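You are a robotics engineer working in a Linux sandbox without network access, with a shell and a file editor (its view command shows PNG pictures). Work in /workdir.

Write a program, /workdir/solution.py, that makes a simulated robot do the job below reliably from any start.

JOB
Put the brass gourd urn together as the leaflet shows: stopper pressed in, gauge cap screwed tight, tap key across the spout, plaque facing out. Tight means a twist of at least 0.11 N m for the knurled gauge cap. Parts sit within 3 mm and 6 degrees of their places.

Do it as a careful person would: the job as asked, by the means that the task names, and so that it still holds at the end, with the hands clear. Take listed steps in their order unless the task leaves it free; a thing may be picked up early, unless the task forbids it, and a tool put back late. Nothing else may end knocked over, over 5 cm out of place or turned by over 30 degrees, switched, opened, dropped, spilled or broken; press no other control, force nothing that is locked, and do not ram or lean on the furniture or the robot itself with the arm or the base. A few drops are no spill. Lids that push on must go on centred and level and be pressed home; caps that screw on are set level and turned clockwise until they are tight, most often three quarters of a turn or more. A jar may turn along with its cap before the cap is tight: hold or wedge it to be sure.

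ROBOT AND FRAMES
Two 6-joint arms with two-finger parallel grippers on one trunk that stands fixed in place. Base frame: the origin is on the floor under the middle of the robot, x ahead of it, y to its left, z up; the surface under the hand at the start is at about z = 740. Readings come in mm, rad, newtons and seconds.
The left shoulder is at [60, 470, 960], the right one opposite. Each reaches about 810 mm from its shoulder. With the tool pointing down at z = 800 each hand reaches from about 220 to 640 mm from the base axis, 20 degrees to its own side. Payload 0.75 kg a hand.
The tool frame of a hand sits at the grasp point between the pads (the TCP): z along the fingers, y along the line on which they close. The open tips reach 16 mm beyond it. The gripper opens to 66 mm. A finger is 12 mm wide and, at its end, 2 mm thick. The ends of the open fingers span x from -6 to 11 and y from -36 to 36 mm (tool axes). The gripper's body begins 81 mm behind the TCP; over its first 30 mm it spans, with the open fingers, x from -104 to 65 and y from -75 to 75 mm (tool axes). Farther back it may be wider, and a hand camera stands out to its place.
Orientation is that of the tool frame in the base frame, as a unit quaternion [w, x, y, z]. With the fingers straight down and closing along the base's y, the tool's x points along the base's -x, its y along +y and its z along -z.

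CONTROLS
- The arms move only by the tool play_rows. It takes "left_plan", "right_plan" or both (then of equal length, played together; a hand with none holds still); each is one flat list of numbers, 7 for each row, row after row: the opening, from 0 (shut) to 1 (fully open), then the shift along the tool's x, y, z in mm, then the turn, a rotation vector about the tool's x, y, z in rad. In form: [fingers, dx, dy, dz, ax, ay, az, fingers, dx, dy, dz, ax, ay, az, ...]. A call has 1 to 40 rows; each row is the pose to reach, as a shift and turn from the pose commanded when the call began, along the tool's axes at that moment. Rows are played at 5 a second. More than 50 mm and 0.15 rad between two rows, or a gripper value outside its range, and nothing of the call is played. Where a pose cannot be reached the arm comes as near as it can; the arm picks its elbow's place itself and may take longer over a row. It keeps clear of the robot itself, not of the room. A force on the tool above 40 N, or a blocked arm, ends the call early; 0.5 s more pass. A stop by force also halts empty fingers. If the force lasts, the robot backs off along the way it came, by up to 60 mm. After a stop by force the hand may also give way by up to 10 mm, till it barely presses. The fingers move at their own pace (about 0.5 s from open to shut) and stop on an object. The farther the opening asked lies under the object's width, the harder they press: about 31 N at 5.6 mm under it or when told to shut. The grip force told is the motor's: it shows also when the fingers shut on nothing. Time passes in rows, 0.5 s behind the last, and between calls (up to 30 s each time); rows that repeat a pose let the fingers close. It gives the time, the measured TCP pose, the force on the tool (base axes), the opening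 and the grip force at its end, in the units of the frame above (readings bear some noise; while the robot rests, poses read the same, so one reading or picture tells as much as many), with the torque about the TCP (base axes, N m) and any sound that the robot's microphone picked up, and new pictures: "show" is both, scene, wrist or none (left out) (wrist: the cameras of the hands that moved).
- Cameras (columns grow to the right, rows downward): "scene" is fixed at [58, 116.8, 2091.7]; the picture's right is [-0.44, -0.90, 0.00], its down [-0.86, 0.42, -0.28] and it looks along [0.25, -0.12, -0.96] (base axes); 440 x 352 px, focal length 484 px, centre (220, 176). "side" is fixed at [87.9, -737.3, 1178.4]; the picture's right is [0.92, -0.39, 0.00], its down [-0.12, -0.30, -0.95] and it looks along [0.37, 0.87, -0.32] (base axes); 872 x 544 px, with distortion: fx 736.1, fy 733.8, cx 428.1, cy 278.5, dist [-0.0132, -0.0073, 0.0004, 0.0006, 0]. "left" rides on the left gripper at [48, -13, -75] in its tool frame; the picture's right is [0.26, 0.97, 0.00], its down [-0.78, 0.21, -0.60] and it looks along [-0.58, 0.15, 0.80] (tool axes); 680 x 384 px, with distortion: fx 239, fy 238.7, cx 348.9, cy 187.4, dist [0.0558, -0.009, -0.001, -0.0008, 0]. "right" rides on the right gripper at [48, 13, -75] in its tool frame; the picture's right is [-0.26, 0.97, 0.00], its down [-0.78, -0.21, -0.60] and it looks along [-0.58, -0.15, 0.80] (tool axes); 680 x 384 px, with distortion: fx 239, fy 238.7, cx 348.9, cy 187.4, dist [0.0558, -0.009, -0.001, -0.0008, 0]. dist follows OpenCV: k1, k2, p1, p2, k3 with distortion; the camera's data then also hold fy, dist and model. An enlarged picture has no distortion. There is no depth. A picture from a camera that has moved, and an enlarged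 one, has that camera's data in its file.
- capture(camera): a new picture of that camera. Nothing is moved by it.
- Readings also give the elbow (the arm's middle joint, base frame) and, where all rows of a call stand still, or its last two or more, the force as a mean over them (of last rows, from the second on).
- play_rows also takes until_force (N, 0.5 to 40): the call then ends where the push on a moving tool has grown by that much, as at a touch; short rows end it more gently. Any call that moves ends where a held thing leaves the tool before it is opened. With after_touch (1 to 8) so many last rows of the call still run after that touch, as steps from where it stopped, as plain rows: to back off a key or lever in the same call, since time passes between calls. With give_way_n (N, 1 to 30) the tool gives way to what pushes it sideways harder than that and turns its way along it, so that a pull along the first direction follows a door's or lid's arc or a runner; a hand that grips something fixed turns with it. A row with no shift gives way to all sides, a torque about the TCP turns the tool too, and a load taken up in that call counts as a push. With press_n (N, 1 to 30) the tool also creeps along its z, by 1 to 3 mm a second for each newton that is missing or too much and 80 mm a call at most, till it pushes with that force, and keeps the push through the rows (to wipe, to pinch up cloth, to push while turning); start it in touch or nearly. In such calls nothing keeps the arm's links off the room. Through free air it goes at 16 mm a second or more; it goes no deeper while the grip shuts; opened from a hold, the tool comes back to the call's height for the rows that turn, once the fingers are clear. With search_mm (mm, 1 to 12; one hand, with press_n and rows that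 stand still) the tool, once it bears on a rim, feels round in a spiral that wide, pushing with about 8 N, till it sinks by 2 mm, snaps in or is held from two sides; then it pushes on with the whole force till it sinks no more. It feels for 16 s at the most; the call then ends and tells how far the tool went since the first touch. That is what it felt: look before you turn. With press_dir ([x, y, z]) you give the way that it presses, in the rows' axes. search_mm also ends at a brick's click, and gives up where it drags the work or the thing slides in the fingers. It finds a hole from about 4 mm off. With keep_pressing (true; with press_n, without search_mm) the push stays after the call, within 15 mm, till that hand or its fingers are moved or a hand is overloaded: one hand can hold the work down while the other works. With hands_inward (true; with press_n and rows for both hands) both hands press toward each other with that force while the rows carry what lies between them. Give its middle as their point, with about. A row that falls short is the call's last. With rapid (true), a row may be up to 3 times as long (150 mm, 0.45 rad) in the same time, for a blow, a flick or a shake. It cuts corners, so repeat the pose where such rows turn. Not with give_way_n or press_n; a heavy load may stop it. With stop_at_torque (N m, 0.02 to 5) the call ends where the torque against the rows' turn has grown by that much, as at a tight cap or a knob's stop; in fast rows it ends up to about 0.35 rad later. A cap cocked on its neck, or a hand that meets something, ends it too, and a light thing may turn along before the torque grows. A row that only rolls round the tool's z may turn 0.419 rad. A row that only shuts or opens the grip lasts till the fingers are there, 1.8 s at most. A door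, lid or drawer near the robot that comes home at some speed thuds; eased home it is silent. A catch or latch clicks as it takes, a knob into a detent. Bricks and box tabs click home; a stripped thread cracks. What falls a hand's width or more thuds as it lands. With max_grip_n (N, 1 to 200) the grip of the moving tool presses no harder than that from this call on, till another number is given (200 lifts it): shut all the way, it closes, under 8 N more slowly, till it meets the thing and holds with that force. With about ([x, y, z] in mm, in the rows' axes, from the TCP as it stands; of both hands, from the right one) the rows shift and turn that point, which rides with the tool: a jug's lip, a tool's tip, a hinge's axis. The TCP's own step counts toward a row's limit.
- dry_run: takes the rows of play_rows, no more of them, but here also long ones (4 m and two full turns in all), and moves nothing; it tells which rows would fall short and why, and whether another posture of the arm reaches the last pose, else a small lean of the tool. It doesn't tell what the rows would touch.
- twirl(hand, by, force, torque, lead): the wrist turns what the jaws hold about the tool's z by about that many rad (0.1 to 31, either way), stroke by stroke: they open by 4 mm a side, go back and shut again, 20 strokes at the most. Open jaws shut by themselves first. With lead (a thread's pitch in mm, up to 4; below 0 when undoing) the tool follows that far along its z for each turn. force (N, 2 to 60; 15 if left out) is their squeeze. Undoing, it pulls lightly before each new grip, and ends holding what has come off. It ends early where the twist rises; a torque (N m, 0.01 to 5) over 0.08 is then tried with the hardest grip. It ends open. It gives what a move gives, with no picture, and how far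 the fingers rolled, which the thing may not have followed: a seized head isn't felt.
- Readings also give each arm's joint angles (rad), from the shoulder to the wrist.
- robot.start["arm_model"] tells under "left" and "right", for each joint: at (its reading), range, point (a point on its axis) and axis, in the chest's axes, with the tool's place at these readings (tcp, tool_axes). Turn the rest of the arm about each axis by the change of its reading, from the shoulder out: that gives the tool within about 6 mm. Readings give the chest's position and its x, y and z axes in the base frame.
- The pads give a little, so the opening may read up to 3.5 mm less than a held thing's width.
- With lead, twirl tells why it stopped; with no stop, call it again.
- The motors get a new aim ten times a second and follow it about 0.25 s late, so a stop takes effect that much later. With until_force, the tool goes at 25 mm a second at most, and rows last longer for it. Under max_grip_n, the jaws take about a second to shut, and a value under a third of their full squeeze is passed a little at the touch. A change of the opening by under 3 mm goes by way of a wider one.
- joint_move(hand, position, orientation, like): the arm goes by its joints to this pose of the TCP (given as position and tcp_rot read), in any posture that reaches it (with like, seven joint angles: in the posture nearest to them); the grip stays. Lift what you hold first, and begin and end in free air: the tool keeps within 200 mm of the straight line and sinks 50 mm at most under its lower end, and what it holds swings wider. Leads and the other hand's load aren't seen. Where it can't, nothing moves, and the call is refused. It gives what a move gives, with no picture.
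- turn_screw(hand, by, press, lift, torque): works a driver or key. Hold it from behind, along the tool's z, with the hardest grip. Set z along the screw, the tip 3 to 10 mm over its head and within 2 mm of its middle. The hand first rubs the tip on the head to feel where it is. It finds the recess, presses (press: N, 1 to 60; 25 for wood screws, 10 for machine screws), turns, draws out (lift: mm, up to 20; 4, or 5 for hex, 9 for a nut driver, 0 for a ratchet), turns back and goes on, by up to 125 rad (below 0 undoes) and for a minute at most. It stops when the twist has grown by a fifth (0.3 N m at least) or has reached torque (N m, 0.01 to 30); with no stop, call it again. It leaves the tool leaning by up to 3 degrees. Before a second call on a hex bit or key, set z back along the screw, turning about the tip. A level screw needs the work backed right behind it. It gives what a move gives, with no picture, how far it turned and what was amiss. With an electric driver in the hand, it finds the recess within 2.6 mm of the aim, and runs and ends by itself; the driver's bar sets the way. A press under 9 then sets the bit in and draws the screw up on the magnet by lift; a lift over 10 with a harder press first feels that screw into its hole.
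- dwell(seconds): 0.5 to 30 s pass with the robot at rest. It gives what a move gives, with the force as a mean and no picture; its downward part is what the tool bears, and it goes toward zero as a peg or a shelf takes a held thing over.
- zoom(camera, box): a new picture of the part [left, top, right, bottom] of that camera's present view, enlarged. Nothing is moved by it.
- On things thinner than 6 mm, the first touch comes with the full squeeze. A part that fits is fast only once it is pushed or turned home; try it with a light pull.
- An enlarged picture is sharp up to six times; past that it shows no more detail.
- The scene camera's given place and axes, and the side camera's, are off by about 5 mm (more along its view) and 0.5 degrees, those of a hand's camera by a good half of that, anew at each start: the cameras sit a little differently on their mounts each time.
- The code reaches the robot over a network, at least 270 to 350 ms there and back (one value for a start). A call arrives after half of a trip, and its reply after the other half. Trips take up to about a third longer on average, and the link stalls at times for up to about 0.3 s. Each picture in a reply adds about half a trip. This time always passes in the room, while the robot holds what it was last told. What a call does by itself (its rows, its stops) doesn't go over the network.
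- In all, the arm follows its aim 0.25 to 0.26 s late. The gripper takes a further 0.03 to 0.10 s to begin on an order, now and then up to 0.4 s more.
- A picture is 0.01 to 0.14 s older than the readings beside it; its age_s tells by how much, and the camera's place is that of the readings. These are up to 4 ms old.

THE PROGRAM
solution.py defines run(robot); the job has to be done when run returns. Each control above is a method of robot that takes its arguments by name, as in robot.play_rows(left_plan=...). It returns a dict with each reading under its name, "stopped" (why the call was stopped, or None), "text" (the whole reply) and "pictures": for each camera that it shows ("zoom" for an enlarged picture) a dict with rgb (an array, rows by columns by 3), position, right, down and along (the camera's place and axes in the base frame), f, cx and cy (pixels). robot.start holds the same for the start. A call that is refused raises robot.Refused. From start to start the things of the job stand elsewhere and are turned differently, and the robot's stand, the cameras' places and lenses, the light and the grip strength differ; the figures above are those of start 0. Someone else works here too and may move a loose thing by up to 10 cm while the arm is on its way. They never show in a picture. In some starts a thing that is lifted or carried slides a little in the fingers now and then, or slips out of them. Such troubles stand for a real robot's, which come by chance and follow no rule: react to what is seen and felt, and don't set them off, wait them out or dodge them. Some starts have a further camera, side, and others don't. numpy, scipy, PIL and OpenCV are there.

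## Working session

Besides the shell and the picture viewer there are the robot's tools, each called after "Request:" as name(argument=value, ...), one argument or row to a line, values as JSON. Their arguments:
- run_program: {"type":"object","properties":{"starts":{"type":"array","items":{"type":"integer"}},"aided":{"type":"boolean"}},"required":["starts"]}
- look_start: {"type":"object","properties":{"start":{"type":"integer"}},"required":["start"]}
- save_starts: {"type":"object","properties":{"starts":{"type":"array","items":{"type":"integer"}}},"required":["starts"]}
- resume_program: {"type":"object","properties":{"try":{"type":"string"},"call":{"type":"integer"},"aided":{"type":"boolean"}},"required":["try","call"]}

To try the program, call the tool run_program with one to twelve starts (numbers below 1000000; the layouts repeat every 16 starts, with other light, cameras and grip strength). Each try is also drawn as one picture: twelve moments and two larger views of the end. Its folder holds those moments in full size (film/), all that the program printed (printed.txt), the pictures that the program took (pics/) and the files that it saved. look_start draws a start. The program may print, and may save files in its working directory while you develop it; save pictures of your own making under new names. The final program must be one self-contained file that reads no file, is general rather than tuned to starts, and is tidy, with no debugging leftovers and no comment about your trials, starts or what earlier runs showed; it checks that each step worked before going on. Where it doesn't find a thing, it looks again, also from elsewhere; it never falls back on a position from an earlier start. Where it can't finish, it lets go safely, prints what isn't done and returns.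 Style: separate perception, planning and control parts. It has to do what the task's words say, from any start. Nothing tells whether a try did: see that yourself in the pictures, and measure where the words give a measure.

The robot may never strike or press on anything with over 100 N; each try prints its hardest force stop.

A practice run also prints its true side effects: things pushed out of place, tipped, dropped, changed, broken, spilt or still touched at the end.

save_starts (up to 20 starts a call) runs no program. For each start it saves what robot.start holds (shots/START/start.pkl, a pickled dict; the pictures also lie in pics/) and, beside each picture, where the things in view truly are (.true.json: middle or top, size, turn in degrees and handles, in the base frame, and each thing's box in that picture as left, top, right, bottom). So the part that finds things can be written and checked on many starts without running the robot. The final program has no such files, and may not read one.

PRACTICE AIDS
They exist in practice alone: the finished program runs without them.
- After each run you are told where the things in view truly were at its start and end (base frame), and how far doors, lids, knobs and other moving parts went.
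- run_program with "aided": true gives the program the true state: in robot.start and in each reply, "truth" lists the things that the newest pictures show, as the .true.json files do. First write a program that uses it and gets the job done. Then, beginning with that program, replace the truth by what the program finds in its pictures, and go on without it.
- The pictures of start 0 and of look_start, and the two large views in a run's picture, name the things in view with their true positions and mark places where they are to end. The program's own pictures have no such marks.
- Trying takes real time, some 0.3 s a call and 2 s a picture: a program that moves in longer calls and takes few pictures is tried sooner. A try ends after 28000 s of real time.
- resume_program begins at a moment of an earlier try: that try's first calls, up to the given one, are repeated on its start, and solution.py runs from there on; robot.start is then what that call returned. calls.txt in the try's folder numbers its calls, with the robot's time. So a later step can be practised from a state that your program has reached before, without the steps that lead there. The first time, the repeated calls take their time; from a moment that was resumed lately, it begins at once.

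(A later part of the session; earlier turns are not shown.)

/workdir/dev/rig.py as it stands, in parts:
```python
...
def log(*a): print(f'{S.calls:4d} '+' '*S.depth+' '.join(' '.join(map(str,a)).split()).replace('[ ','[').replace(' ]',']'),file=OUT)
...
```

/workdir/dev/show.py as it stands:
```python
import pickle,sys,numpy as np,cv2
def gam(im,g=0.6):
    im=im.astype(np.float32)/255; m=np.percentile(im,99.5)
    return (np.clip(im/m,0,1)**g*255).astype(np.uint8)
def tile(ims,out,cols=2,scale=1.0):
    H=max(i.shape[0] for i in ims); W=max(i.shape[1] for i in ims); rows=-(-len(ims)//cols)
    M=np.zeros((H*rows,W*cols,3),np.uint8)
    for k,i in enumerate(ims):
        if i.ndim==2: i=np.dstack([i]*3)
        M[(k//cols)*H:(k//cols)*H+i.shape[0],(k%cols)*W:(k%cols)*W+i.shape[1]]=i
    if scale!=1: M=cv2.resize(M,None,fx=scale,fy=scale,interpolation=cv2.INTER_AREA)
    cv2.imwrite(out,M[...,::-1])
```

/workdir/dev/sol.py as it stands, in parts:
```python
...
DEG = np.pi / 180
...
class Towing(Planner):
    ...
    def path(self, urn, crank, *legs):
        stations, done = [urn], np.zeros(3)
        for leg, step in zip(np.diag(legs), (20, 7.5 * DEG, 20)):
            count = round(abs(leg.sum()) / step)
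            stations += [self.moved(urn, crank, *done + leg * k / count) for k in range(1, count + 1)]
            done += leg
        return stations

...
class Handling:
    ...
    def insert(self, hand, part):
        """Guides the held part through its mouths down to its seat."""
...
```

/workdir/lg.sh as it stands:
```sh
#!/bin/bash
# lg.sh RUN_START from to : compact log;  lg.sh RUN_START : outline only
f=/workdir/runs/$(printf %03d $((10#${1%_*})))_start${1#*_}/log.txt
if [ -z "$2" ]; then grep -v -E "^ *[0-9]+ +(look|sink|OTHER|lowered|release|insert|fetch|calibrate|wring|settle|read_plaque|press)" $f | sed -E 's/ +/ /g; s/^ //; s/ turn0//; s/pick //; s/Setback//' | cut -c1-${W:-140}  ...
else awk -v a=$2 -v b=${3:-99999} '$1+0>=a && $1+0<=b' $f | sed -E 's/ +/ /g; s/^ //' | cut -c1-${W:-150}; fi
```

Request:
run_program(
  starts=[17,20,28,30],
  aided=true,
)

```text
start 17: the program ran to its end; ended at 901 s after 515 calls; force stops 0; side effects: none; picture: runs/040_start17/film.png
truly, at the start (base frame, mm): brass gourd urn middle [519.0, 11.0, 814.0], turned 0.0 degrees; riser stem middle [394.0, 199.0, 822.0], turned 70.0 degrees; herb basket middle [593.0, 170.0, 767.0], turned -38.0 degrees; spreader disc middle [308.0, 134.0, 748.0], turned -61.0 degrees; brass dome middle [544.0, -189.0, 792.0], turned 31.0 degrees; tap key middle [334.0, -125.0, 767.0], turned -90.0 degrees; sight tube middle [334.0, -225.0, 789.0], turned 90.0 degrees; red tea plaque middle [334.0, 60.0, 766.0], turned -90.0 degrees; brass stopper middle [375.0, -31.0, 759.0], turned -172.0 degrees; knurled gauge cap middle [437.0, -207.0, 758.0], turned 135.0 degrees; yellow packet middle [374.0, 305.0, 749.0], turned -86.0 degrees; green packet middle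 [459.0, 305.0, 749.0], turned -90.0 degrees; blue packet middle [544.0, 305.0, 749.0], turned -94.0 degrees; red gift box right front ear middle [389.0, 404.0, 741.0], turned to -0.0 degrees (shut 90.0, open 0.0); red gift box right side middle [484.0, 404.0, 741.0], turned to 0.0 degrees (shut 90.0, open 0.0); orange tin middle [629.0, 310.0, 749.0], turned -90.0 degrees
truly, at the end (base frame, mm): brass gourd urn middle [454.0, -25.0, 814.0], turned -41.0 degrees; riser stem middle [470.0, -1.0, 852.0], turned -41.0 degrees; herb basket middle [469.0, 0.0, 882.0], turned -59.0 degrees; spreader disc middle [470.0, -1.0, 918.0], turned -2.0 degrees; brass dome middle [468.0, 0.0, 928.0], turned 40.0 degrees; tap key middle [333.0, -125.0, 767.0], turned -87.0 degrees; sight tube middle [334.0, -225.0, 789.0], turned 90.0 degrees; red tea plaque middle [334.0, 64.0, 766.0], turned -90.0 degrees; brass stopper middle [468.0, 0.0, 990.0], turned 98.0 degrees; knurled gauge cap middle [437.0, -207.0, 758.0], turned 135.0 degrees; yellow packet middle [374.0, 305.0, 749.0], turned -86.0 degrees; green packet middle [459.0, 305.0, 749.0], turned -90.0 degrees; red gift box right front ear middle [389.0, 404.0, 741.0], turned to -0.0 degrees (shut 90.0, open 0.0); red gift box inner wall middle [335.0, 530.0, 741.0], turned to -0.0 degrees (shut 90.0, open 0.0); red gift box wall top middle [363.0, 530.0, 741.0], turned to -0.0 degrees (shut 90.0, open 0.0); blue packet middle [544.0, 305.0, 749.0], turned -94.0 degrees
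truly, parts that move: red gift box right front ear turns from 90 (shut) to 0 (open) degrees: -0 at the start, -0 to -0 on the way, -0 at the end; red gift box right side turns from 90 (shut) to 0 (open) degrees: 0 at the start, 0 to 0 on the way, 0 at the end; red gift box inner wall turns from 90 (shut) to 0 (open) degrees: -0 at the start, -0 to -0 on the way, -0 at the end; red gift box wall top turns from 90 (shut) to 0 (open) degrees: -0 at the start, -0 to -0 on the way, -0 at the end; red gift box front wall turns from 90 (shut) to 0 (open) degrees: -0 at the start, -0 to -0 on the way, -0 at the end; red gift box right back ear turns from 90 (shut) to 0 (open) degrees: 0 at the start, 0 to 0 on the way, 0 at the end; red gift box right lid wing turns from 90 (shut) to 0 (open) degrees: 0 at the start, 0 to 0 on the way, 0 at the end
Setback: stopped in row 8 (right hand): the held thing left the tool; the commanded pose is now the measured one
Setback: the key is not where it should be
Setback: the fingers missed the key
Setback: the key is not where it should be
Setback: the fingers missed the key

start 20: the program ran to its end; ended at 1445 s after 738 calls; force stops 0; side effects: none; picture: runs/040_start20/film.png
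truly, at the start (base frame, mm): brass gourd urn middle [436.0, 19.0, 814.0], turned -90.0 degrees; riser stem middle [462.0, 178.0, 822.0], turned 3.0 degrees; herb basket middle [561.0, 230.0, 767.0], turned 95.0 degrees; spreader disc middle [336.0, 189.0, 748.0], turned -150.0 degrees; brass dome middle [583.0, -169.0, 792.0], turned 76.0 degrees; tap key middle [284.0, -75.0, 767.0], turned -90.0 degrees; sight tube middle [284.0, -175.0, 789.0], turned 90.0 degrees; red tea plaque middle [284.0, 110.0, 766.0], turned -90.0 degrees; brass stopper middle [429.0, -194.0, 759.0], turned -31.0 degrees; knurled gauge cap middle [626.0, 10.0, 758.0], turned -47.0 degrees; yellow packet middle [324.0, 355.0, 749.0], turned -86.0 degrees; green packet middle [409.0, 355.0, 749.0], turned -90.0 degrees; blue packet middle [494.0, 355.0, 749.0], turned -94.0 degrees; orange tin middle [579.0, 360.0, 749.0], turned -90.0 degrees; red gift box right front ear middle [339.0, 454.0, 741.0], turned to -0.0 degrees (shut 90.0, open 0.0); red gift box right side middle [434.0, 454.0, 741.0], turned to 0.0 degrees (shut 90.0, open 0.0)
truly, at the end (base frame, mm): brass gourd urn middle [392.0, 33.0, 814.0], turned -148.0 degrees; riser stem middle [413.0, 12.0, 852.0], turned -124.0 degrees; herb basket middle [413.0, 12.0, 882.0], turned -43.0 degrees; spreader disc middle [413.0, 13.0, 918.0], turned 62.0 degrees; brass dome middle [412.0, 13.0, 928.0], turned 63.0 degrees; tap key middle [361.0, 95.0, 807.0], turned -147.0 degrees; sight tube middle [330.0, -38.0, 835.0], turned 173.0 degrees; red tea plaque middle [435.0, 109.0, 774.0], turned 167.0 degrees; brass stopper middle [412.0, 13.0, 990.0], turned -135.0 degrees; knurled gauge cap middle [331.0, -38.0, 869.0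], turned -36.0 degrees; yellow packet middle [324.0, 355.0, 749.0], turned -86.0 degrees; red gift box right front ear middle [339.0, 454.0, 741.0], turned to -0.0 degrees (shut 90.0, open 0.0); green packet middle [409.0, 355.0, 749.0], turned -90.0 degrees; red gift box inner wall middle [285.0, 580.0, 741.0], turned to -0.0 degrees (shut 90.0, open 0.0); red gift box wall top middle [313.0, 580.0, 741.0], turned to -0.0 degrees (shut 90.0, open 0.0); red gift box right side middle [434.0, 454.0, 741.0], turned to 0.0 degrees (shut 90.0, open 0.0)
truly, parts that move: red gift box right front ear turns from 90 (shut) to 0 (open) degrees: -0 at the start, -0 to -0 on the way, -0 at the end; red gift box right side turns from 90 (shut) to 0 (open) degrees: 0 at the start, 0 to 0 on the way, 0 at the end; red gift box inner wall turns from 90 (shut) to 0 (open) degrees: -0 at the start, -0 to -0 on the way, -0 at the end; red gift box wall top turns from 90 (shut) to 0 (open) degrees: -0 at the start, -0 to -0 on the way, -0 at the end; red gift box right back ear turns from 90 (shut) to 0 (open) degrees: 0 at the start, 0 to 0 on the way, 0 at the end; red gift box right lid wing turns from 90 (shut) to 0 (open) degrees: 0 at the start, 0 to 0 on the way, 0 at the end; red gift box front wall turns from 90 (shut) to 0 (open) degrees: -0 at the start, -0 to -0 on the way, -0 at the end
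Setback: the tube is not where it should be
Setback: the fingers do not get round the cap
The urn is put together.

start 28: the program ran to its end; ended at 903 s after 586 calls; force stops 0; side effects: none; picture: runs/040_start28/film.png
truly, at the start (base frame, mm): brass gourd urn middle [487.0, 113.0, 814.0], turned -87.0 degrees; riser stem middle [547.0, 314.0, 822.0], turned -135.0 degrees; herb basket middle [322.0, 83.0, 767.0], turned -102.0 degrees; spreader disc middle [457.0, 287.0, 748.0], turned 33.0 degrees; brass dome middle [590.0, -100.0, 792.0], turned 85.0 degrees; tap key middle [334.0, -25.0, 767.0], turned -90.0 degrees; sight tube middle [334.0, -125.0, 789.0], turned 90.0 degrees; red tea plaque middle [334.0, 160.0, 766.0], turned -90.0 degrees; brass stopper middle [451.0, -105.0, 759.0], turned -2.0 degrees; knurled gauge cap middle [402.0, -42.0, 758.0], turned -4.0 degrees; yellow packet middle [374.0, 405.0, 749.0], turned -86.0 degrees
truly, at the end (base frame, mm): brass gourd urn middle [487.0, 113.0, 814.0], turned -87.0 degrees; riser stem middle [516.0, 120.0, 852.0], turned 149.0 degrees; herb basket middle [516.0, 120.0, 882.0], turned 172.0 degrees; spreader disc middle [517.0, 119.0, 918.0], turned 107.0 degrees; brass dome middle [515.0, 121.0, 928.0], turned 25.0 degrees; tap key middle [417.0, 115.0, 807.0], turned -86.0 degrees; sight tube middle [521.0, 26.0, 835.0], turned 156.0 degrees; red tea plaque middle [334.0, 160.0, 766.0], turned -90.0 degrees; brass stopper middle [515.0, 121.0, 990.0], turned -29.0 degrees; knurled gauge cap middle [488.0, 36.0, 753.0], turned 61.0 degrees; yellow packet middle [374.0, 405.0, 749.0], turned -86.0 degrees; gourd urn leaflet middle [808.0, 74.0, 873.0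], turned -79.0 degrees; red gift box right front ear middle [389.0, 504.0, 741.0], turned to -0.0 degrees (shut 90.0, open 0.0); green packet middle [459.0, 405.0, 749.0], turned -90.0 degrees; red gift box inner wall middle [335.0, 630.0, 741.0], turned to -0.0 degrees (shut 90.0, open 0.0); red gift box wall top middle [363.0, 630.0, 741.0], turned to -0.0 degrees (shut 90.0, open 0.0)
truly, parts that move: red gift box right front ear turns from 90 (shut) to 0 (open) degrees: -0 at the start, -0 to -0 on the way, -0 at the end; red gift box inner wall turns from 90 (shut) to 0 (open) degrees: -0 at the start, -0 to -0 on the way, -0 at the end; red gift box right side turns from 90 (shut) to 0 (open) degrees: 0 at the start, 0 to 0 on the way, 0 at the end; red gift box wall top turns from 90 (shut) to 0 (open) degrees: -0 at the start, -0 to -0 on the way, -0 at the end; red gift box right back ear turns from 90 (shut) to 0 (open) degrees: 0 at the start, 0 to 0 on the way, 0 at the end
Setback: the tube is not where it should be
Setback: the tube is not where it should be
Setback: the tube is not where it should be
Setback: stopped in row 17 (right hand): the held thing left the tool; the commanded pose is now the measured one
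Setback: the cap is not where it should be

start 30: the program ran to its end; ended at 1261 s after 725 calls; force stops 0; side effects: none; picture: runs/040_start30/film.png
truly, at the start (base frame, mm): brass gourd urn middle [467.0, 37.0, 814.0], turned 91.0 degrees; riser stem middle [437.0, 254.0, 822.0], turned -90.0 degrees; herb basket middle [512.0, 209.0, 767.0], turned 108.0 degrees; spreader disc middle [311.0, 180.0, 748.0], turned 10.0 degrees; brass dome middle [550.0, -165.0, 792.0], turned 174.0 degrees; tap key middle [284.0, -75.0, 767.0], turned -90.0 degrees; sight tube middle [284.0, -175.0, 789.0], turned 90.0 degrees; red tea plaque middle [284.0, 110.0, 766.0], turned -90.0 degrees; brass stopper middle [446.0, -192.0, 759.0], turned 169.0 degrees; knurled gauge cap middle [347.0, -133.0, 758.0], turned -31.0 degrees; yellow packet middle [324.0, 355.0, 749.0], turned -86.0 degrees; green packet middle [409.0, 355.0, 749.0], turned -90.0 degrees; blue packet middle [494.0, 355.0, 749.0], turned -94.0 degrees; gourd urn leaflet middle [723.0, 60.0, 873.0], turned -88.0 degrees
truly, at the end (base frame, mm): brass gourd urn middle [502.0, -9.0, 814.0], turned 62.0 degrees; riser stem middle [474.0, -2.0, 852.0], turned 162.0 degrees; herb basket middle [474.0, -2.0, 882.0], turned -29.0 degrees; spreader disc middle [474.0, -3.0, 918.0], turned 163.0 degrees; brass dome middle [473.0, 0.0, 928.0], turned -169.0 degrees; tap key middle [560.0, -47.0, 807.0], turned -120.0 degrees; sight tube middle [520.0, 83.0, 835.0], turned 21.0 degrees; red tea plaque middle [503.0, -96.0, 774.0], turned 16.0 degrees; brass stopper middle [473.0, 0.0, 990.0], turned 94.0 degrees; knurled gauge cap middle [520.0, 84.0, 869.0], turned -139.0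 degrees; yellow packet middle [324.0, 355.0, 749.0], turned -86.0 degrees; red gift box right front ear middle [339.0, 454.0, 741.0], turned to -0.0 degrees (shut 90.0, open 0.0); green packet middle [409.0, 355.0, 749.0], turned -90.0 degrees; red gift box inner wall middle [285.0, 580.0, 741.0], turned to -0.0 degrees (shut 90.0, open 0.0); red gift box wall top middle [313.0, 580.0, 741.0], turned to -0.0 degrees (shut 90.0, open 0.0); red gift box right side middle [434.0, 454.0, 741.0], turned to 0.0 degrees (shut 90.0, open 0.0)
truly, parts that move: red gift box right front ear turns from 90 (shut) to 0 (open) degrees: -0 at the start, -0 to -0 on the way, -0 at the end; red gift box inner wall turns from 90 (shut) to 0 (open) degrees: -0 at the start, -0 to -0 on the way, -0 at the end; red gift box wall top turns from 90 (shut) to 0 (open) degrees: -0 at the start, -0 to -0 on the way, -0 at the end; red gift box right side turns from 90 (shut) to 0 (open) degrees: 0 at the start, 0 to 0 on the way, 0 at the end; red gift box right back ear turns from 90 (shut) to 0 (open) degrees: 0 at the start, 0 to 0 on the way, 0 at the end
The urn is put together.
```

```bash
cd /workdir; for s in 17 20 28 30; do echo "== $s"; ./lg.sh 40_$s | sed 's/seat\[[^]]*\]\[[^]]*\] //g; s/stopped in row [0-9]* //g; s/; the commanded pose is now the measured one//g' | cut -c1-2200; done
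```

```text
== 17
4 survey|30 stem left q0.91 tilt38|99 DONE stem e[-0.3 -0.1 1.4]|99 basket left q1.00 tilt28|156 DONE basket e[-1. 0.4 0.6]|156 disc left q0.97 tilt28|168 pinched disc 19.4|196 DONE disc e[-0. 0. 0.7]|196 dome right q0.82 tilt49|251 DONE dome e[-0.6 1. 0.6]|251 stopper left q0.97 tilt32|280 EXTRA {'heard': 'snap'}|285 DONE stopper e[-1.2 0.1 -0.1]|287 tow plan turn -45 to [505.9 46.] -44 51|287 tow right q1.00 tilt28|308 survey|324 find urn True [512.7 31.4 740.] -2 0.83 0.78 0.75 0.84 0.68|324 above leaflet.91 urn.72 rack.78 stand.83 cap.83 key.78 tube.75 plaque.84 Shape.68|324 tow plan turn -15 to [497.9 -6.3] -17 59|324 tow right q0.99 tilt42|345 survey|361 find urn True [497.5 -9. 740.] -14 0.84 0.78 0.75 0.86 0.70|361 above leaflet.91 urn.74 rack.79 stand.82 cap.84 key.78 tube.75 plaque.86 Shape.70|361 tow plan turn -30 to [473.9 3.9] -44 59|361 tow right q0.86 tilt42|381 survey|397 find urn True [469.8 2.6 740.] -40 0.86 0.78 0.73 0.85 0.66|397 above leaflet.91 urn.72 rack.78 stand.81 cap.86 key.78 tube.73 plaque.85 Shape.66|397 key right q0.87 tilt23|408 STOPPED (right hand): the held thing left the tool|408 !! Stopped('(right hand): the held thing left the tool')|408 free_hands|411 survey|427 find key False [336.1 -124. 740.] -90 0.30 0.29 0.20 0.12 0.41|427 find key True [322.1 64. 740.] 90 0.73 0.72 0.23 0.12 0.31|427 above leaflet.91 urn.74 rack.78 stand.83 cap.83 tube.74 plaque.85 key.30 key.29 key.20 key.12 key.41 key.73 key.72 key.23 key.12 key.31|427 key right q0.35 tilt23|431 !! ('the key is not where it should be')|431 free_hands|433 survey|449 above leaflet.91 urn.74 rack.79 stand.87 cap.84 key.70 tube.74 plaque.83|449 key right q0.33 tilt23|461 !! ('the fingers missed the key')|461 free_hands|465 survey|481 find key True [322.1 64.3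 740.] -90 0.75 0.75 0.29 0.30 0.37|481 above leaflet.92 urn.74 rack.79 stand.80 cap.85 key.38 tube.73 plaque.53 key.75 key.75 key.29 key.30 key.37|481 key right q0.32 tilt23|485 !! ('the key is not where it should be')|485 free_hands|487 survey|503 above leaflet.92 urn.74 rack.78 stand.86 cap.86 key.70 tube.76 plaque.54|503 key right q0.29 tilt23|515 !! ('the fingers missed the key')|515 dev stop|515 end sim 900.3 
== 20
4 survey|30 stem left q0.97 tilt32|101 DONE stem e[0.9 0.1 0.2]|101 basket left q1.00 tilt28|159 DONE basket e[0.5 0.5 0.5]|159 disc left q0.96 tilt28|198 DONE disc e[1.4 0.1 0.7]|198 dome right q0.91 tilt38|254 DONE dome e[0.4 1.1 -0.]|254 stopper right q0.91 tilt38|291 EXTRA {'heard': 'snap'}|296 DONE stopper e[0.8 0.6 -0.1]|300 tow plan turn -60 to [422.2 5.6] -151 109|300 tow right q0.98 tilt28|329 survey|345 find urn True [417.7 8.1 740.] -150 0.78 0.81 0.77 0.84 0.71|345 above leaflet.76 urn.78 rack.85 stand.83 cap.78 key.81 tube.77 plaque.84 Shape.71|345 key left q0.87 tilt23|389 DONE key e[1.1 2. -0.2]|389 tube right q1.00 tilt28|431 !! ('the tube is not where it should be')|431 free_hands|436 survey|452 above leaflet.75 urn.78 rack.87 stand.83 cap.78 plaque.83|481 inspect tube|496 DONE tube e[-0.8 1.4 1.1]|496 cap left q0.21 tilt53|512 !! ('the fingers do not get round the cap')|512 free_hands|516 survey|532 above leaflet.75 urn.77 rack.87 stand.82 cap.78 plaque.83|532 cap left q0.19 tilt53|585 screw_cap|696 DONE cap e[-1. 0.1 -0.4]|696 plaque left q0.75 tilt28|736 DONE plaque e[1.9 -0.6 -1.]|736 leave|738 end sim 1444.5 real 2542 setbacks 2 left []
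== 28
4 survey|26 stem left q1.00 tilt28|90 DONE stem e[0.6 -0.5 0.9]|90 basket left q1.00 tilt28|93 plaque turned round|149 DONE basket e[0.6 1.3 1.]|149 disc left q0.92 tilt28|159 pinched disc 19.4|190 DONE disc e[0.9 0.6 1.2]|190 dome right q0.99 tilt28|205 set_aside right|224 dome left q0.39 tilt58|284 DONE dome e[-0.5 -1.2 0.8]|284 stopper left q0.85 tilt38|311 EXTRA {'heard': 'snap'}|319 DONE stopper e[-0.5 -0.4 0.7]|319 key left q1.00 tilt28|353 DONE key e[0.1 -1. 0.3]|353 tube right q0.88 tilt38|360 !! ('the tube is not where it should be')|360 free_hands|362 survey|377 above leaflet.82 urn.75 rack.95 stand.69 cap.93 tube.83! plaque.87|377 tube right q0.75 tilt49|421 !! ('the tube is not where it should be')|421 free_hands|426 survey|441 above leaflet.81 urn.75 rack.95 stand.70 cap.93 plaque.87|458 !! ('the tube is not where it should be')|458 free_hands|461 survey|476 above leaflet.78 urn.74 rack.95 stand.70 cap.94 plaque.88|476 inspect tube|489 tube right q0.81 tilt49|536 DONE tube e[0.9 -0.9 -0.2]|536 cap right q0.72 tilt45|552 STOPPED (right hand): the held thing left the tool|552 !! Stopped('(right hand): the held thing left the tool')|552 free_hands|555 survey|570 find cap False [485.4 -0.8 740.] -42 0.70 0.89 0.43 0.00|570 find cap False [485.4 -0.8 740.] -42 0.06 0.43 0.45 0.08|570 above leaflet.81 urn.75 rack.95 stand.70 plaque.89 cap.43 cap.00 cap- cap.06 cap- cap.43 cap.45 cap.08|570 search|572 find cap False [485.4 -0.8 740.] -42 0.48 0.31 0.23|576 find cap False [485.4 -0.8 740.] -42 0.23 0.49 0.44 0.43|580 find cap True [494.5 36.4 740.] 0 0.49 0.44 0.43 0.33 0.60|580 cap right q0.38 tilt38|586 !! ('the cap is not where it should be')|586 dev stop|586 end sim 901.1 real 1467 setbacks 5 left ['cap', 'plaque']
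== 30
4 survey|31 stem left q1.00 tilt28|95 DONE stem e[-0.4 -1. -0.1]|95 basket left q1.00 tilt28|148 DONE basket e[-0.7 0. 0.2]|148 disc left q0.96 tilt28|160 pinched disc 19.4|187 DONE disc e[-0.3 0.1 0.3]|187 dome right q0.91 tilt38|239 DONE dome e[-0.1 0.7 0.2]|239 stopper right q0.91 tilt38|274 EXTRA {'heard': 'snap'}|280 DONE stopper e[-1.3 0.3 0.1]|284 plaque turned round|286 tow plan turn 0 to [447.4 -10.4] 91 109|286 tow left q1.00 tilt28|305 survey|321 find urn True [452.8 -0.9 740.] 88 0.75 0.87 0.73 0.82 0.67|321 above leaflet.84 urn.71 rack.92 stand.78 cap.75 key.87 tube.73 plaque.82 Shape.67|321 key left q0.61 tilt58|364 DONE key e[0.9 -0.4 -0.5]|364 tube left q0.91 tilt38|408 DONE tube e[-0.5 -1.3 -0.2]|408 cap left q0.96 tilt32|453 screw_cap|560 DONE cap e[-0.1 -0. -0.1]|560 tow plan turn -15 to [465.1 -1.9] 73 55|560 tow left q0.88 tilt56|576 survey|593 find urn True [466.1 -0.9 740.] 76 0.76 0.92 0.80 0.81 0.65|593 above leaflet.83 urn.76 rack.92 stand.80 plaque.81 Shape.65|593 tow plan turn -15 to [478.7 -5.9] 61 55|593 tow left q0.90 tilt56|610 survey|627 find urn True [481.8 -1.8 740.] 62 0.77 0.92 0.81 0.82 0.64|627 above leaflet.84 urn.77 rack.92 stand.81 plaque.82 Shape.64|627 plaque right q0.95 tilt28|642 set_aside right|657 plaque right q1.00 tilt28|723 DONE plaque e[-0.8 0.4 -1.2]|723 leave|725 end sim 1261.0 real 1960 setbacks 0 left []
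```

```bash
cd /workdir && ./lg.sh 40_28 353 460 | cut -c1-1500; echo; ./lg.sh 40_20 405 432 | cut -c1-2500; cat m.py | head -20
```

```text
353 OTHER urn.59 dome.57 key- dH0.2 seat[0.4 0.1 0.1][0 0 1] e[0.1 -1. 0.3]
353 DONE key seat[0.4 0.1 0.1][0 0 1] e[0.1 -1. 0.3]
353 read_plaque
353 fetch tube
353 pick tube right q0.88 tilt38 turn0
358 look tube.21 dH0.0
359 OTHER urn.58 rack.91 tube- dH0.4
360 look Jaws.64 tube.31 dH0.2
360 !! Setback('the tube is not where it should be')
360 free_hands
362 survey
377 above leaflet.82 urn.75 rack.95 stand.69 cap.93 tube.83! plaque.87
377 read_plaque
377 fetch tube
377 pick tube right q0.75 tilt49 turn0
379 look tube.43 dH4.2
380 OTHER urn.59 rack.91 tube- dH0.6
383 look tube.50 dH1.3
387 look tube.58 dH1.4
392 look tube.74 dH0.6 in[0 0 -1] t51/-1
393 OTHER rack.87 tube- dH0.1 in[0 0 -1] t51/-1
393 insert right tube
395 look urn- dome.74 tube.78 dH1.8 seat[-1.3 -1.5 92.3][1 0] in[0 0 -1] t52/-1 e[4.1 0.5 10.3]
396 OTHER urn.69 dome.64 tube.84 stopper.74 dH1.4 seat[-0.9 -4. 93.7][1 -1] in[0 0 -3] t50/-1 e[0.8 -0.5 11.7]
400 look urn- dome.70 tube.76 dH0.4 seat[0.2 0.1 71.7][0 0] in[0 0 -4] t50/-1 e[0.5 -0.7 11.7]
401 OTHER urn.64 dome.67 tube.77 stopper.72 dH0.4 seat[0.1 0.2 71.6][0 0] in[0 0 -4] t50/-1 e[0.5 -0.7 11.7]
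403 sink 10:-0.4 4:-1.1 -0:-1.1
404 look urn.74 dome.77 tube.77 dH0.3 seat[0.6 -0.5 60.5][0 0] in[0 0 -4] t50/-1 e[0.7 -0.8 11.5]
404 lowered -2.5
409 sink 24:-1.3 21:-0.8 14:-1.1 8:-1.3 1:-1.0 1:-1.2
410 look urn.73 dome.61 tube.73 dH0.5 seat[0. 1.1 36.1][0 0] in[1 0 -4] t50/-1 e[1.2 -0.2 11.1]
414 sink 24:-1.2 18:-1.2 11:-1.1 6:-1.3 1:-1.0
415 look urn.78 tube.64 dH0.1 seat[0.4 0.8 11.2][0 0] in[1 0 -4] t50/-1 e[1. -0.5 11.3]
418 sink 14:-1.0 14:-0.5 14:0.1 14:0.3
419 look urn.77 tube.32 dH0.4 seat[-2.3 4.7 11.][1 -2] in[1 0 -4] t50/-1 e[3.3 0.5 11.]
420 OTHER urn.71 dome.60 tube.38 key.93 dH0.3 seat[-2.2 4.7 11.1][1 -2] in[1 0 -4] t50/-1 e[3.3 0.5 11.]
421 look urn.72 dome.81 tube.41 dH0.7 seat[-2.4 4.2 11.4][1 -2] in[0 0 -4] t50/-1 e[2.7 0.5 11.4]
421 !! Setback('the tube is not where it should be')
421 free_hands
426 survey
441 above leaflet.81 urn.75 rack.95 stand.70 cap.93 plaque.87
441 insert right tube
443 look urn- dome.72 tube.80! dH0.9 seat[-0.9 1.7 84.9][3 -2] in[8 0 1] t48/-3 e[-0.2 -0.4 2.9]
444 OTHER urn.69 dome.61 tube.91 stopper.71 dH0.9 seat[-1. 2.2 85.][3 -2] in[8 0 0] t48/-3 e[0. -0.2 3.]
448 look urn- dome.69 tube.78 dH0.0 seat[0.7 -0.1 70.][0 0] in[8 0 0] t48/-3 e[0.2 -0. 3.]
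449 OTHER urn.69 dome.66 tube.87 stopper.69 dH0.2 seat[0.6 -0.3 69.8][0 0] in[8 0 1] t48/-3 e[0.1 -0. 3.8]
455 sink 11:-0.5 9:-0.5 -2:-0.3
456 look urn- dome.71 tube.12 dH0.3 seat[1.2 -0.6 59.][0 0] in[8 0 1] t48/-3 e[-0.1 -2.4 50.]
457 OTHER urn.68 dome.66 tube.22 dH0.3 seat[1.2 -0.6 59.][0 0] in[8 0 1] t48/-3 e[-0.1 -2.4 50.]
458 look urn- dome.87 tube.20 stopper.84 dH0.5 seat[1.1 -0.9 59.][0 0] in[8 0 1] t48/-3 e[-0.5 -2.3 50.]
458 !! Setback('the tube is not where it should be')
458 free_hands

406 look urn.74 rack1.00 dome.42 tube.49! dH0.9 seat[2. -0.9 88.3][1 0] in[2 0 2] t28/-0 e[-1.1 0.6 3.1]
407 OTHER urn.58 dome.87 tube- dH1.5 seat[2. -0.9 88.3][1 0] in[2 0 2] t28/-0 e[-1.1 0.6 3.1]
409 look urn.65 rack.99 dome.48 tube.56 dH0.2 seat[-0.4 0. 72.1][1 0] in[2 0 2] t28/-0 e[-0.4 1.2 2.9]
410 OTHER urn.59 dome.74 tube- dH0.1 seat[-0.4 0. 72.1][1 0] in[2 0 2] t28/-0 e[-0.4 1.2 2.9]
412 sink 11:-0.1 5:-0.1 1:-0.0
413 look urn.71 rack.99 dome.45 tube.60 dH0.3 seat[-0.6 0.3 62.][0 -1] in[2 0 2] t28/-0 e[0.2 0.5 1.8]
413 lowered -1.0
416 sink 24:-0.0 13:-0.2 4:-0.3 0:-0.1
417 look urn.76 rack.99 dome.49 tube.61 dH0.2 seat[0.2 1.6 38.4][0 -1] in[2 0 2] t28/-0 e[0.1 0.1 2.3]
421 sink 24:-0.1 17:-0.3 10:-0.4 6:-0.6 1:-0.5
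422 look urn.70 rack1.00 dome.00 tube.61 dH0.4 seat[-0.6 1.3 15.2][0 0] in[2 0 2] t28/-0 e[-0.3 0.2 2.1]
424 sink 9:-0.5 6:-0.2 -1:-0.3
425 look urn.67 rack1.00 tube.66 dH0.1 seat[0.4 0.1 5.1][0 0] in[2 0 3] t28/-0 e[0.3 0.9 1.9]
428 sink 8:-0.4 4:0.9 4:1.1 4:1.5
429 look urn.70 rack1.00 tube.27 dH0.4 seat[-2.8 0.8 2.4][1 -1] in[2 0 3] t28/-0 e[0.6 0.6 2.2]
430 OTHER urn.62 rack.91 dome.62 tube- key.83 dH0.5 seat[-2.8 0.8 2.4][1 -1] in[2 0 3] t29/-0 e[0.6 0.7 2.2]
431 look urn.70 rack.99 tube.33 dH0.1 seat[-2.8 0.6 2.4][1 0] in[2 0 3] t29/-0 e[0.4 0.9 2.2]
431 !! Setback('the tube is not where it should be')
431 free_hands
# montage: python m.py cols RUN_START call...   or   python m.py cols files...
import sys,cv2,glob,numpy as np
cols=int(sys.argv[1]); a=sys.argv[2:]
if '/' not in a[0]:
    r,s=a[0].split('_'); a=[f'/workdir/runs/{int(r):03d}_start{s}/v{int(x):04d}.jpg' for x in a[1:]]
ims=[]; W=680 if cols<3 else 500
for f in a:
    i=cv2.imread(f)
    if i is None: print('missing',f); continue
    i=cv2.resize(i,(W,int(i.shape[0]*W/i.shape[1])),interpolation=cv2.INTER_AREA); cv2.putText(i,f.split('/')[-1],(4,14),0,.5,(0,255,255),1); ims.append(i)
h=max(i.shape[0] for i in ims); ims=[np.pad(i,((0,h-i.shape[0]),(0,0),(0,0))) for i in ims]
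while len(ims)%cols: ims.append(0*ims[0])
cv2.imwrite('/tmp/m.png',np.vstack([np.hstack(ims[k:k+cols]) for k in range(0,len(ims),cols)]))
```

```bash
cd /workdir && python m.py 2 40_28 358 359 393 396 401 419
```

```text
(no output)
```

View /tmp/m.png

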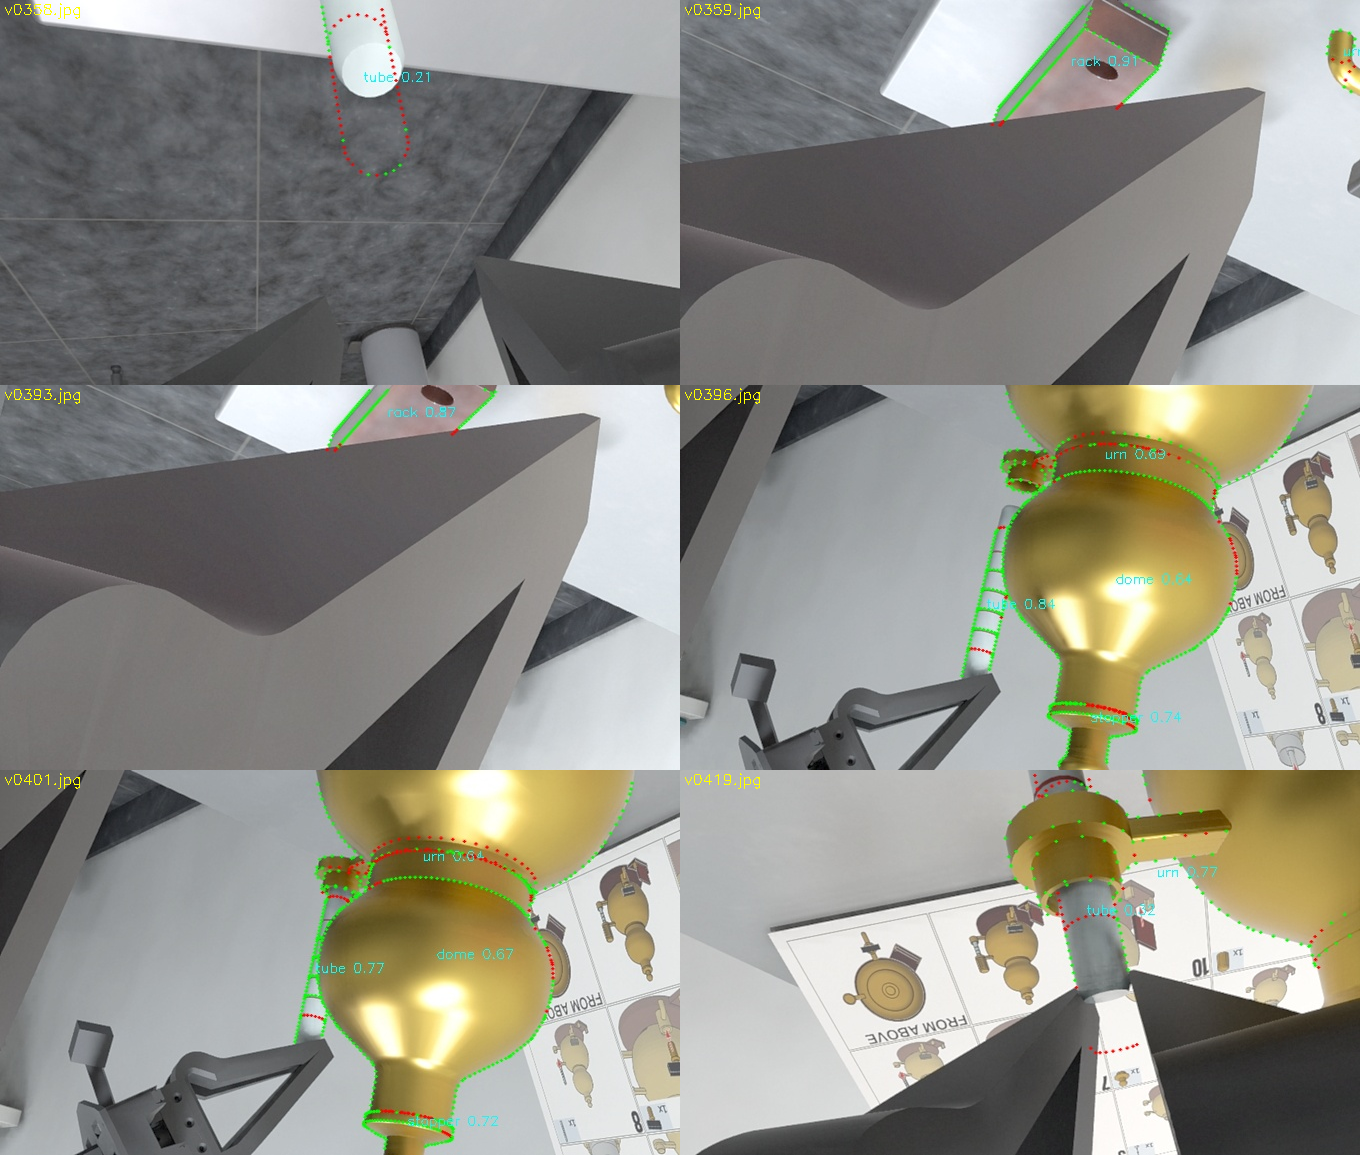

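```bash
cd /workdir && python m.py 2 40_20 406 422 425 429 && ./lg.sh 40_20 389 405 | cut -c1-200; ./lg.sh 40_20 476 496 | cut -c1-200;  ./lg.sh 40_28 1 353 | grep -o "^[0-9]* .*tube[.0-9!]*" | sed 's/ .*tube/ tube/' | tr '\n' ' '
```

```text
389 OTHER urn.61 plaque.81 key- stand.81 dH0.3 seat[-0.1 -0.7 0.6][-1 0 0] e[1.1 2. -0.2]
389 DONE key seat[-0.1 -0.7 0.6][-1 0 0] e[1.1 2. -0.2]
389 read_plaque
389 fetch tube
389 pick tube right q1.00 tilt28 turn0
394 look rack.93 tube.74 dH2.2
395 OTHER urn.61 rack.93 tube.70 dH0.8
396 settle [-1.5 0.7 0.6]
397 look rack.96 tube.74 dH0.1
399 look rack.96 tube.66 dH0.6
403 look rack1.00 tube.78 dH0.1 in[1 0 2] t29/0
404 OTHER urn.71 rack.92 tube- dH0.1 in[1 0 2] t29/0
404 insert right tube
476 sink 9:-1.0 5:-0.7 5:0.1 5:0.6 5:0.5
477 look urn.65 tube.81! dH0.6 seat[-1.4 1.1 -0.][0 -1] in[4 0 5] t30/2 e[-0. 0.5 -0.2]
477 lowered -0.0
477 release right
480 look urn.60 tube.81 dH0.9 seat[0.2 -0. 0.2][0 0] e[-0.4 1.2 0.]
481 OTHER urn.66 rack.91 dome.68 tube- key.84 dH1.9 seat[0.2 -0. 0.2][0 0] e[-0.4 1.2 0.]
481 read_plaque
481 inspect tube
485 OTHER urn.72 rack.97 dome.77 tube.86 key.86 cap.96 dH1.7
486 OTHER urn.72 rack.93 tube.74 dH0.1 seat[0.3 0.8 0.4][0 0] e[-0.2 0.4 0.3]
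490 look urn.65 dome.65 tube.82 plaque.79 stand.63 dH2.0
491 look urn.67 tube.81 plaque.75 key.84 stand.73 dH0.2 seat[0.3 -0.5 1.2][0 0] e[-0.7 1.4 1.1]
495 OTHER urn.69 dome.64 tube.58 key.91 dH0.8
496 OTHER urn.71 tube.66 dH0.1 seat[0.4 -0.5 1.2][0 0] e[-0.8 1.4 1.1]
496 DONE tube seat[0.4 -0.5 1.2][0 0] e[-0.8 1.4 1.1]
496 read_plaque
496 fetch cap
496 pick cap left q0.21 tilt53 turn0
43 tube.83 94 tube.61 105 tube.66 107 tube.72 111 tube.75 117 tube.77 123 tube.80 125 tube.87 126 tube.86 137 tube.88 164 tube.84 172 tube.91 178 tube.92 181 tube.90 186 tube.84 288 tube.58 298 tube.62 300 tube.77 305 tube.82 310 tube.83 314 tube.83 318 tube.87 323 tube.59 333 tube.60 353 tube 353 tube 
```

View /tmp/m.png

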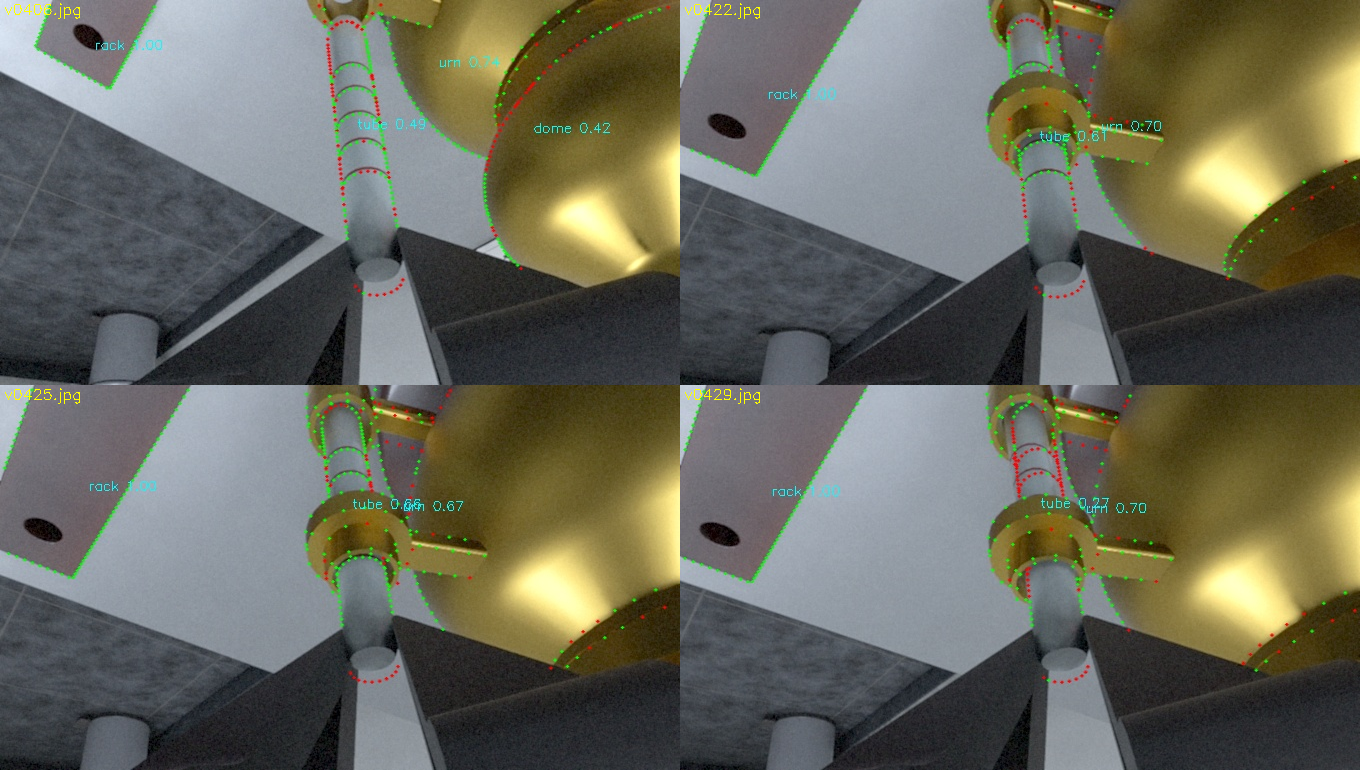

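```bash
cd /workdir && cat dev/replay.py; cat dev/dv.py; ./lg.sh 40_17 287 324 | cut -c1-160; ./lg.sh 40_17 397 411 | cut -c1-160; ./lg.sh 40_20 496 516 | cut -c1-160
```

```text
# python dev/replay.py RUN_START [from to] : replays the estimator; log to stdout, overlays to /tmp/ov
import sys; sys.path.insert(0,'/workdir/dev')
import rig
from rig import *
class Fake:
    def __init__(s,start,pics): s.start,s.pics,s.k=start,pics,0
    def next(s,**k):
        _,S.calls,key,f,meta,truth=s.pics[s.k]; s.k+=1; S.fresh=truth; S.truth.update(truth)
        return {'pictures':{key:dict(meta,rgb=cv2.imread(f))}}
    zoom=capture=next
def folder(name): r,s=name.split('_'); return f'/workdir/runs/{int(r):03d}_start{s}'
def replay(name,first=0,last=1e9,each=None,cache=True):
    start,ops=pickle.load(open(folder(name)+'/ops.pkl','rb')); S.record=False; S.truth={}; S.calls=0
    pics=[o for o in ops if o[0]=='pic']; fake=Fake(start,pics); E=Eyes(fake); view=None; index={p[1]:k for k,p in enumerate(pics)}
    def dec(x):
        return E.things[x[1]] if x[0]=='T' else E.hands[x[1]] if x[0]=='H' else view if x[0]=='V' else [E.things[n] for n in x[1]] if x[0]=='L' else x[1]
    shown=S.overlays; out=rig.OUT
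    for o in ops:
        if o[1]>last: break
        S.overlays=shown if o[1]>=first else False; rig.OUT=out if o[1]>=first else open('/dev/null','w')
        if o[0]=='take': h=E.hands[o[2]]; h.read(o[3]); h.opening=o[4]
        elif o[0]=='op':
            _,S.calls,n,who,a,k=o; a=[dec(x) for x in a]; k={m:dec(x) for m,x in k.items()}
            if n in('look','from_above'): fake.k=index[S.calls+1]
            if n=='look' and a[0].held or n=='look' and not any(h.held for h in E.hands.values()) and np.linalg.norm((a[0].pose-rest_pose(a[0]))[:3,3])>40: S.active=a[0]
            if n=='find': a_=E.things[a[1]]; a_.known=False
            r=getattr(dec(who) if who else E,n)(*a,**k)
            if n=='from_above': view=r
            if each: each(E,n,a,r)
    rig.OUT=out; S.overlays=shown
    return E
if __name__=='__main__':
    os.makedirs('/tmp/ov',exist_ok=True); S.overlays='/tmp/ov'
    replay(sys.argv[1],*map(int,sys.argv[2:]))
# dev helpers: overlays and truth comparison
import sol
from sol import *
from show import *
def truth_poses(tr):
    W={}
    for t in tr or []:
        k=t['name'].split()[-1]
        if k in SHAPES and 'foot_top_z' in t and 'gift' not in t['name']:
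            W[k]=pose(rot_z(t['yaw']*DEG),[*t['centre'][:2],t['foot_top_z'][0]])
            if k=='urn': W[k]=W[k]@shift(-6.5,28.5,0)
    return W
def draw(view,matches,z=1):
    im=cv2.resize(gam(view.rgb),None,fx=z,fy=z,interpolation=cv2.INTER_CUBIC)
    for name,m in matches:
        if m is None or not hasattr(m,'weights'): continue
        px=view.project(apply(m.pose,m.outline.points))
        for p,w in zip(px,m.weights): cv2.circle(im,tuple(np.round(((p+.5)*z-.5)*16).astype(int)),16,(0,255,0) if w>.4 else (255,0,0),-1,cv2.LINE_AA,4)
        cv2.putText(im,f'{name} {m.support:.2f}',tuple((px.mean(0)*z).astype(int)),0,.45,(0,255,255),1)
    return im
LOG=[]
_bm=sol.best_match
def bm(view,shape,*a):
    m=_bm(view,shape,*a); n=[k for k,v in SHAPES.items() if v is shape]; LOG.append((view,n[0] if n else type(shape).__name__,m)); return m
sol.best_match=bm
287 look plaque.77 stand.59 dH0.4
287 tow plan turn -45 to [505.9 46.] -44 51
287 tow right q1.00 tilt28 turn0
292 look urn.58 dome.87 stand.56 dH0.6
293 OTHER urn.62 dome.67 dH1.6
296 look urn.55 dome.79 stand.52 dH0.4
298 look urn.54 dH0.3
308 survey
324 find urn True [512.7 31.4 740.] -2 0.83 0.78 0.75 0.84 0.68
324 above leaflet.91 urn.72 rack.78 stand.83 cap.83 key.78 tube.75 plaque.84 Shape.68
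324 read_plaque
324 tow plan turn -15 to [497.9 -6.3] -17 59
324 tow right q0.99 tilt42 turn0
397 find urn True [469.8 2.6 740.] -40 0.86 0.78 0.73 0.85 0.66
397 above leaflet.91 urn.72 rack.78 stand.81 cap.86 key.78 tube.73 plaque.85 Shape.66
397 read_plaque
397 fetch key
397 pick key right q0.87 tilt23 turn0
400 look urn.46 rack1.00 key.90 dH1.0
401 OTHER urn.67 rack.87 plaque.91 key.71 dH0.8
403 look urn.50 rack.99 key.92 dH0.4
405 look urn.62 rack.98 key.93 dH0.1
408 STOPPED stopped in row 8 (right hand): the held thing left the tool; the commanded pose is now the measured one
408 !! Stopped('stopped in row 8 (right hand): the held thing left the tool; the commanded pose is now the measured one')
408 free_hands
411 survey
496 OTHER urn.71 tube.66 dH0.1 seat[0.4 -0.5 1.2][0 0] e[-0.8 1.4 1.1]
496 DONE tube seat[0.4 -0.5 1.2][0 0] e[-0.8 1.4 1.1]
496 read_plaque
496 fetch cap
496 pick cap left q0.21 tilt53 turn0
499 look cap.83 dH2.0
500 OTHER cap.90 dH0.2
505 look cap.82 dH0.5
507 look cap.85 dH0.3
512 settle [1.1 -1.2 4.6]
512 !! Setback('the fingers do not get round the cap')
512 free_hands
516 survey
```

```bash
cd /workdir && cat > dev/slides.py <<'E'
import sys,re,pickle,glob; sys.path.insert(0,'/workdir/dev')
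from rig import *
for name in sys.argv[1:]:
    r,s=name.split('_'); d=f'/workdir/runs/{int(r):03d}_start{s}'
    times={}
    for l in open(d+'/calls.txt'):
        m=re.match(r'\s*(\d+)\D+?([\d.]+) s',l)
        if m: times[int(m[1])]=float(m[2])
    out=[]; cur=None
    for l in open(d+'/log.txt'):
        m=re.match(r'\s*(\d+)\s+pick (\w+)',l)
        if m: cur=[m[2]]; out.append(cur); last=None; t0=None
        m=re.match(r'\s*(\d+)\s.* in\[(\S+) (\S+) (\S+)\] t(-?\d+)/\S+(?: e\[(\S+) (\S+) (\S+)\])?',l)
        if m and cur:
            c=int(m[1]); t=float(m[5])*DEG; drop=float(m[2])*np.sin(t)+float(m[4])*np.cos(t)+(float(m[8]) if m[8] else 0); t0=t0 or times.get(c,c)
            if last is None or abs(drop-last)>2.6: cur.append(f'{times.get(c,c)-t0:.0f}s:{drop:.0f}'); last=drop
        if 'left the tool' in l and 'STOPPED' in l and cur: cur.append('OUT')
    print(name,' | '.join(' '.join(c) for c in out))
E
head -3 runs/040_start17/calls.txt | cut -c1-200; python dev/slides.py 36_2 37_0 37_4 37_5 37_7 40_17 40_20 40_28 40_30; sed -n '299,308p' runs/040_start17/calls.txt | cut -c1-220
```

```text
1 4.6 s play_rows
2 5.6 s joint_move
3 10.3 s play_rows
36_2 basket 0s:0 | disc 0s:0 | dome 0s:2 7s:5 24s:2 | stopper 0s:2 | key 0s:3 | tube 0s:1 | cap 0s:1 | plaque 0s:1
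37_0 stem 0s:0 | basket 0s:0 | disc 0s:1 | dome 0s:-0 10s:4 11s:0 | stopper 0s:0 | key 0s:0 | tube 0s:0 | cap 0s:1 | plaque 0s:1
37_4 stem 0s:1 | basket 0s:1 | disc 0s:1 | dome 0s:1 | stopper 0s:1 | key 0s:0 61s:3 | tube 0s:0
37_5 stem 0s:0 | basket 0s:1 | disc 0s:1 | dome 0s:1 | stopper 0s:1 | key 0s:0 | tube 0s:0 | cap 0s:1 | plaque 0s:1
37_7 stem 0s:0 | basket 0s:0 | disc 0s:1 | dome 0s:2 | stopper 0s:1 | key 0s:3 | tube 0s:1 | cap 0s:2 | plaque 0s:-0
40_17 stem 0s:2 | basket 0s:2 | disc 0s:1 | dome 0s:-1 | stopper 0s:-0 | key OUT | key | key | key | key
40_20 stem 0s:0 | basket 0s:1 | disc 0s:1 | dome 0s:2 | stopper 0s:2 | key 0s:0 | tube 0s:2 6s:6 | cap | cap 0s:-1 | plaque 0s:1
40_28 stem 0s:-1 8s:6 | basket 0s:1 | disc 0s:2 | dome 0s:12 | dome 0s:0 | stopper 0s:1 | key 0s:1 | tube | tube 0s:-1 6s:10 90s:57 | tube 0s:1 | cap 0s:0 OUT | cap
40_30 stem 0s:0 10s:3 | basket 0s:0 | disc 0s:1 | dome 0s:1 | stopper 0s:1 | key 0s:0 | tube 0s:-1 10s:3 | cap 0s:1 | plaque 0s:1 | plaque 0s:-1 61s:-4
299 492.6 s play_rows
300 494.3 s play_rows
301 495.8 s play_rows
302 497.3 s play_rows
303 498.8 s play_rows
304 500.3 s play_rows
305 501.8 s play_rows
306 504.1 s play_rows
307 505.9 s play_rows
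308 508.4 s play_rows
```

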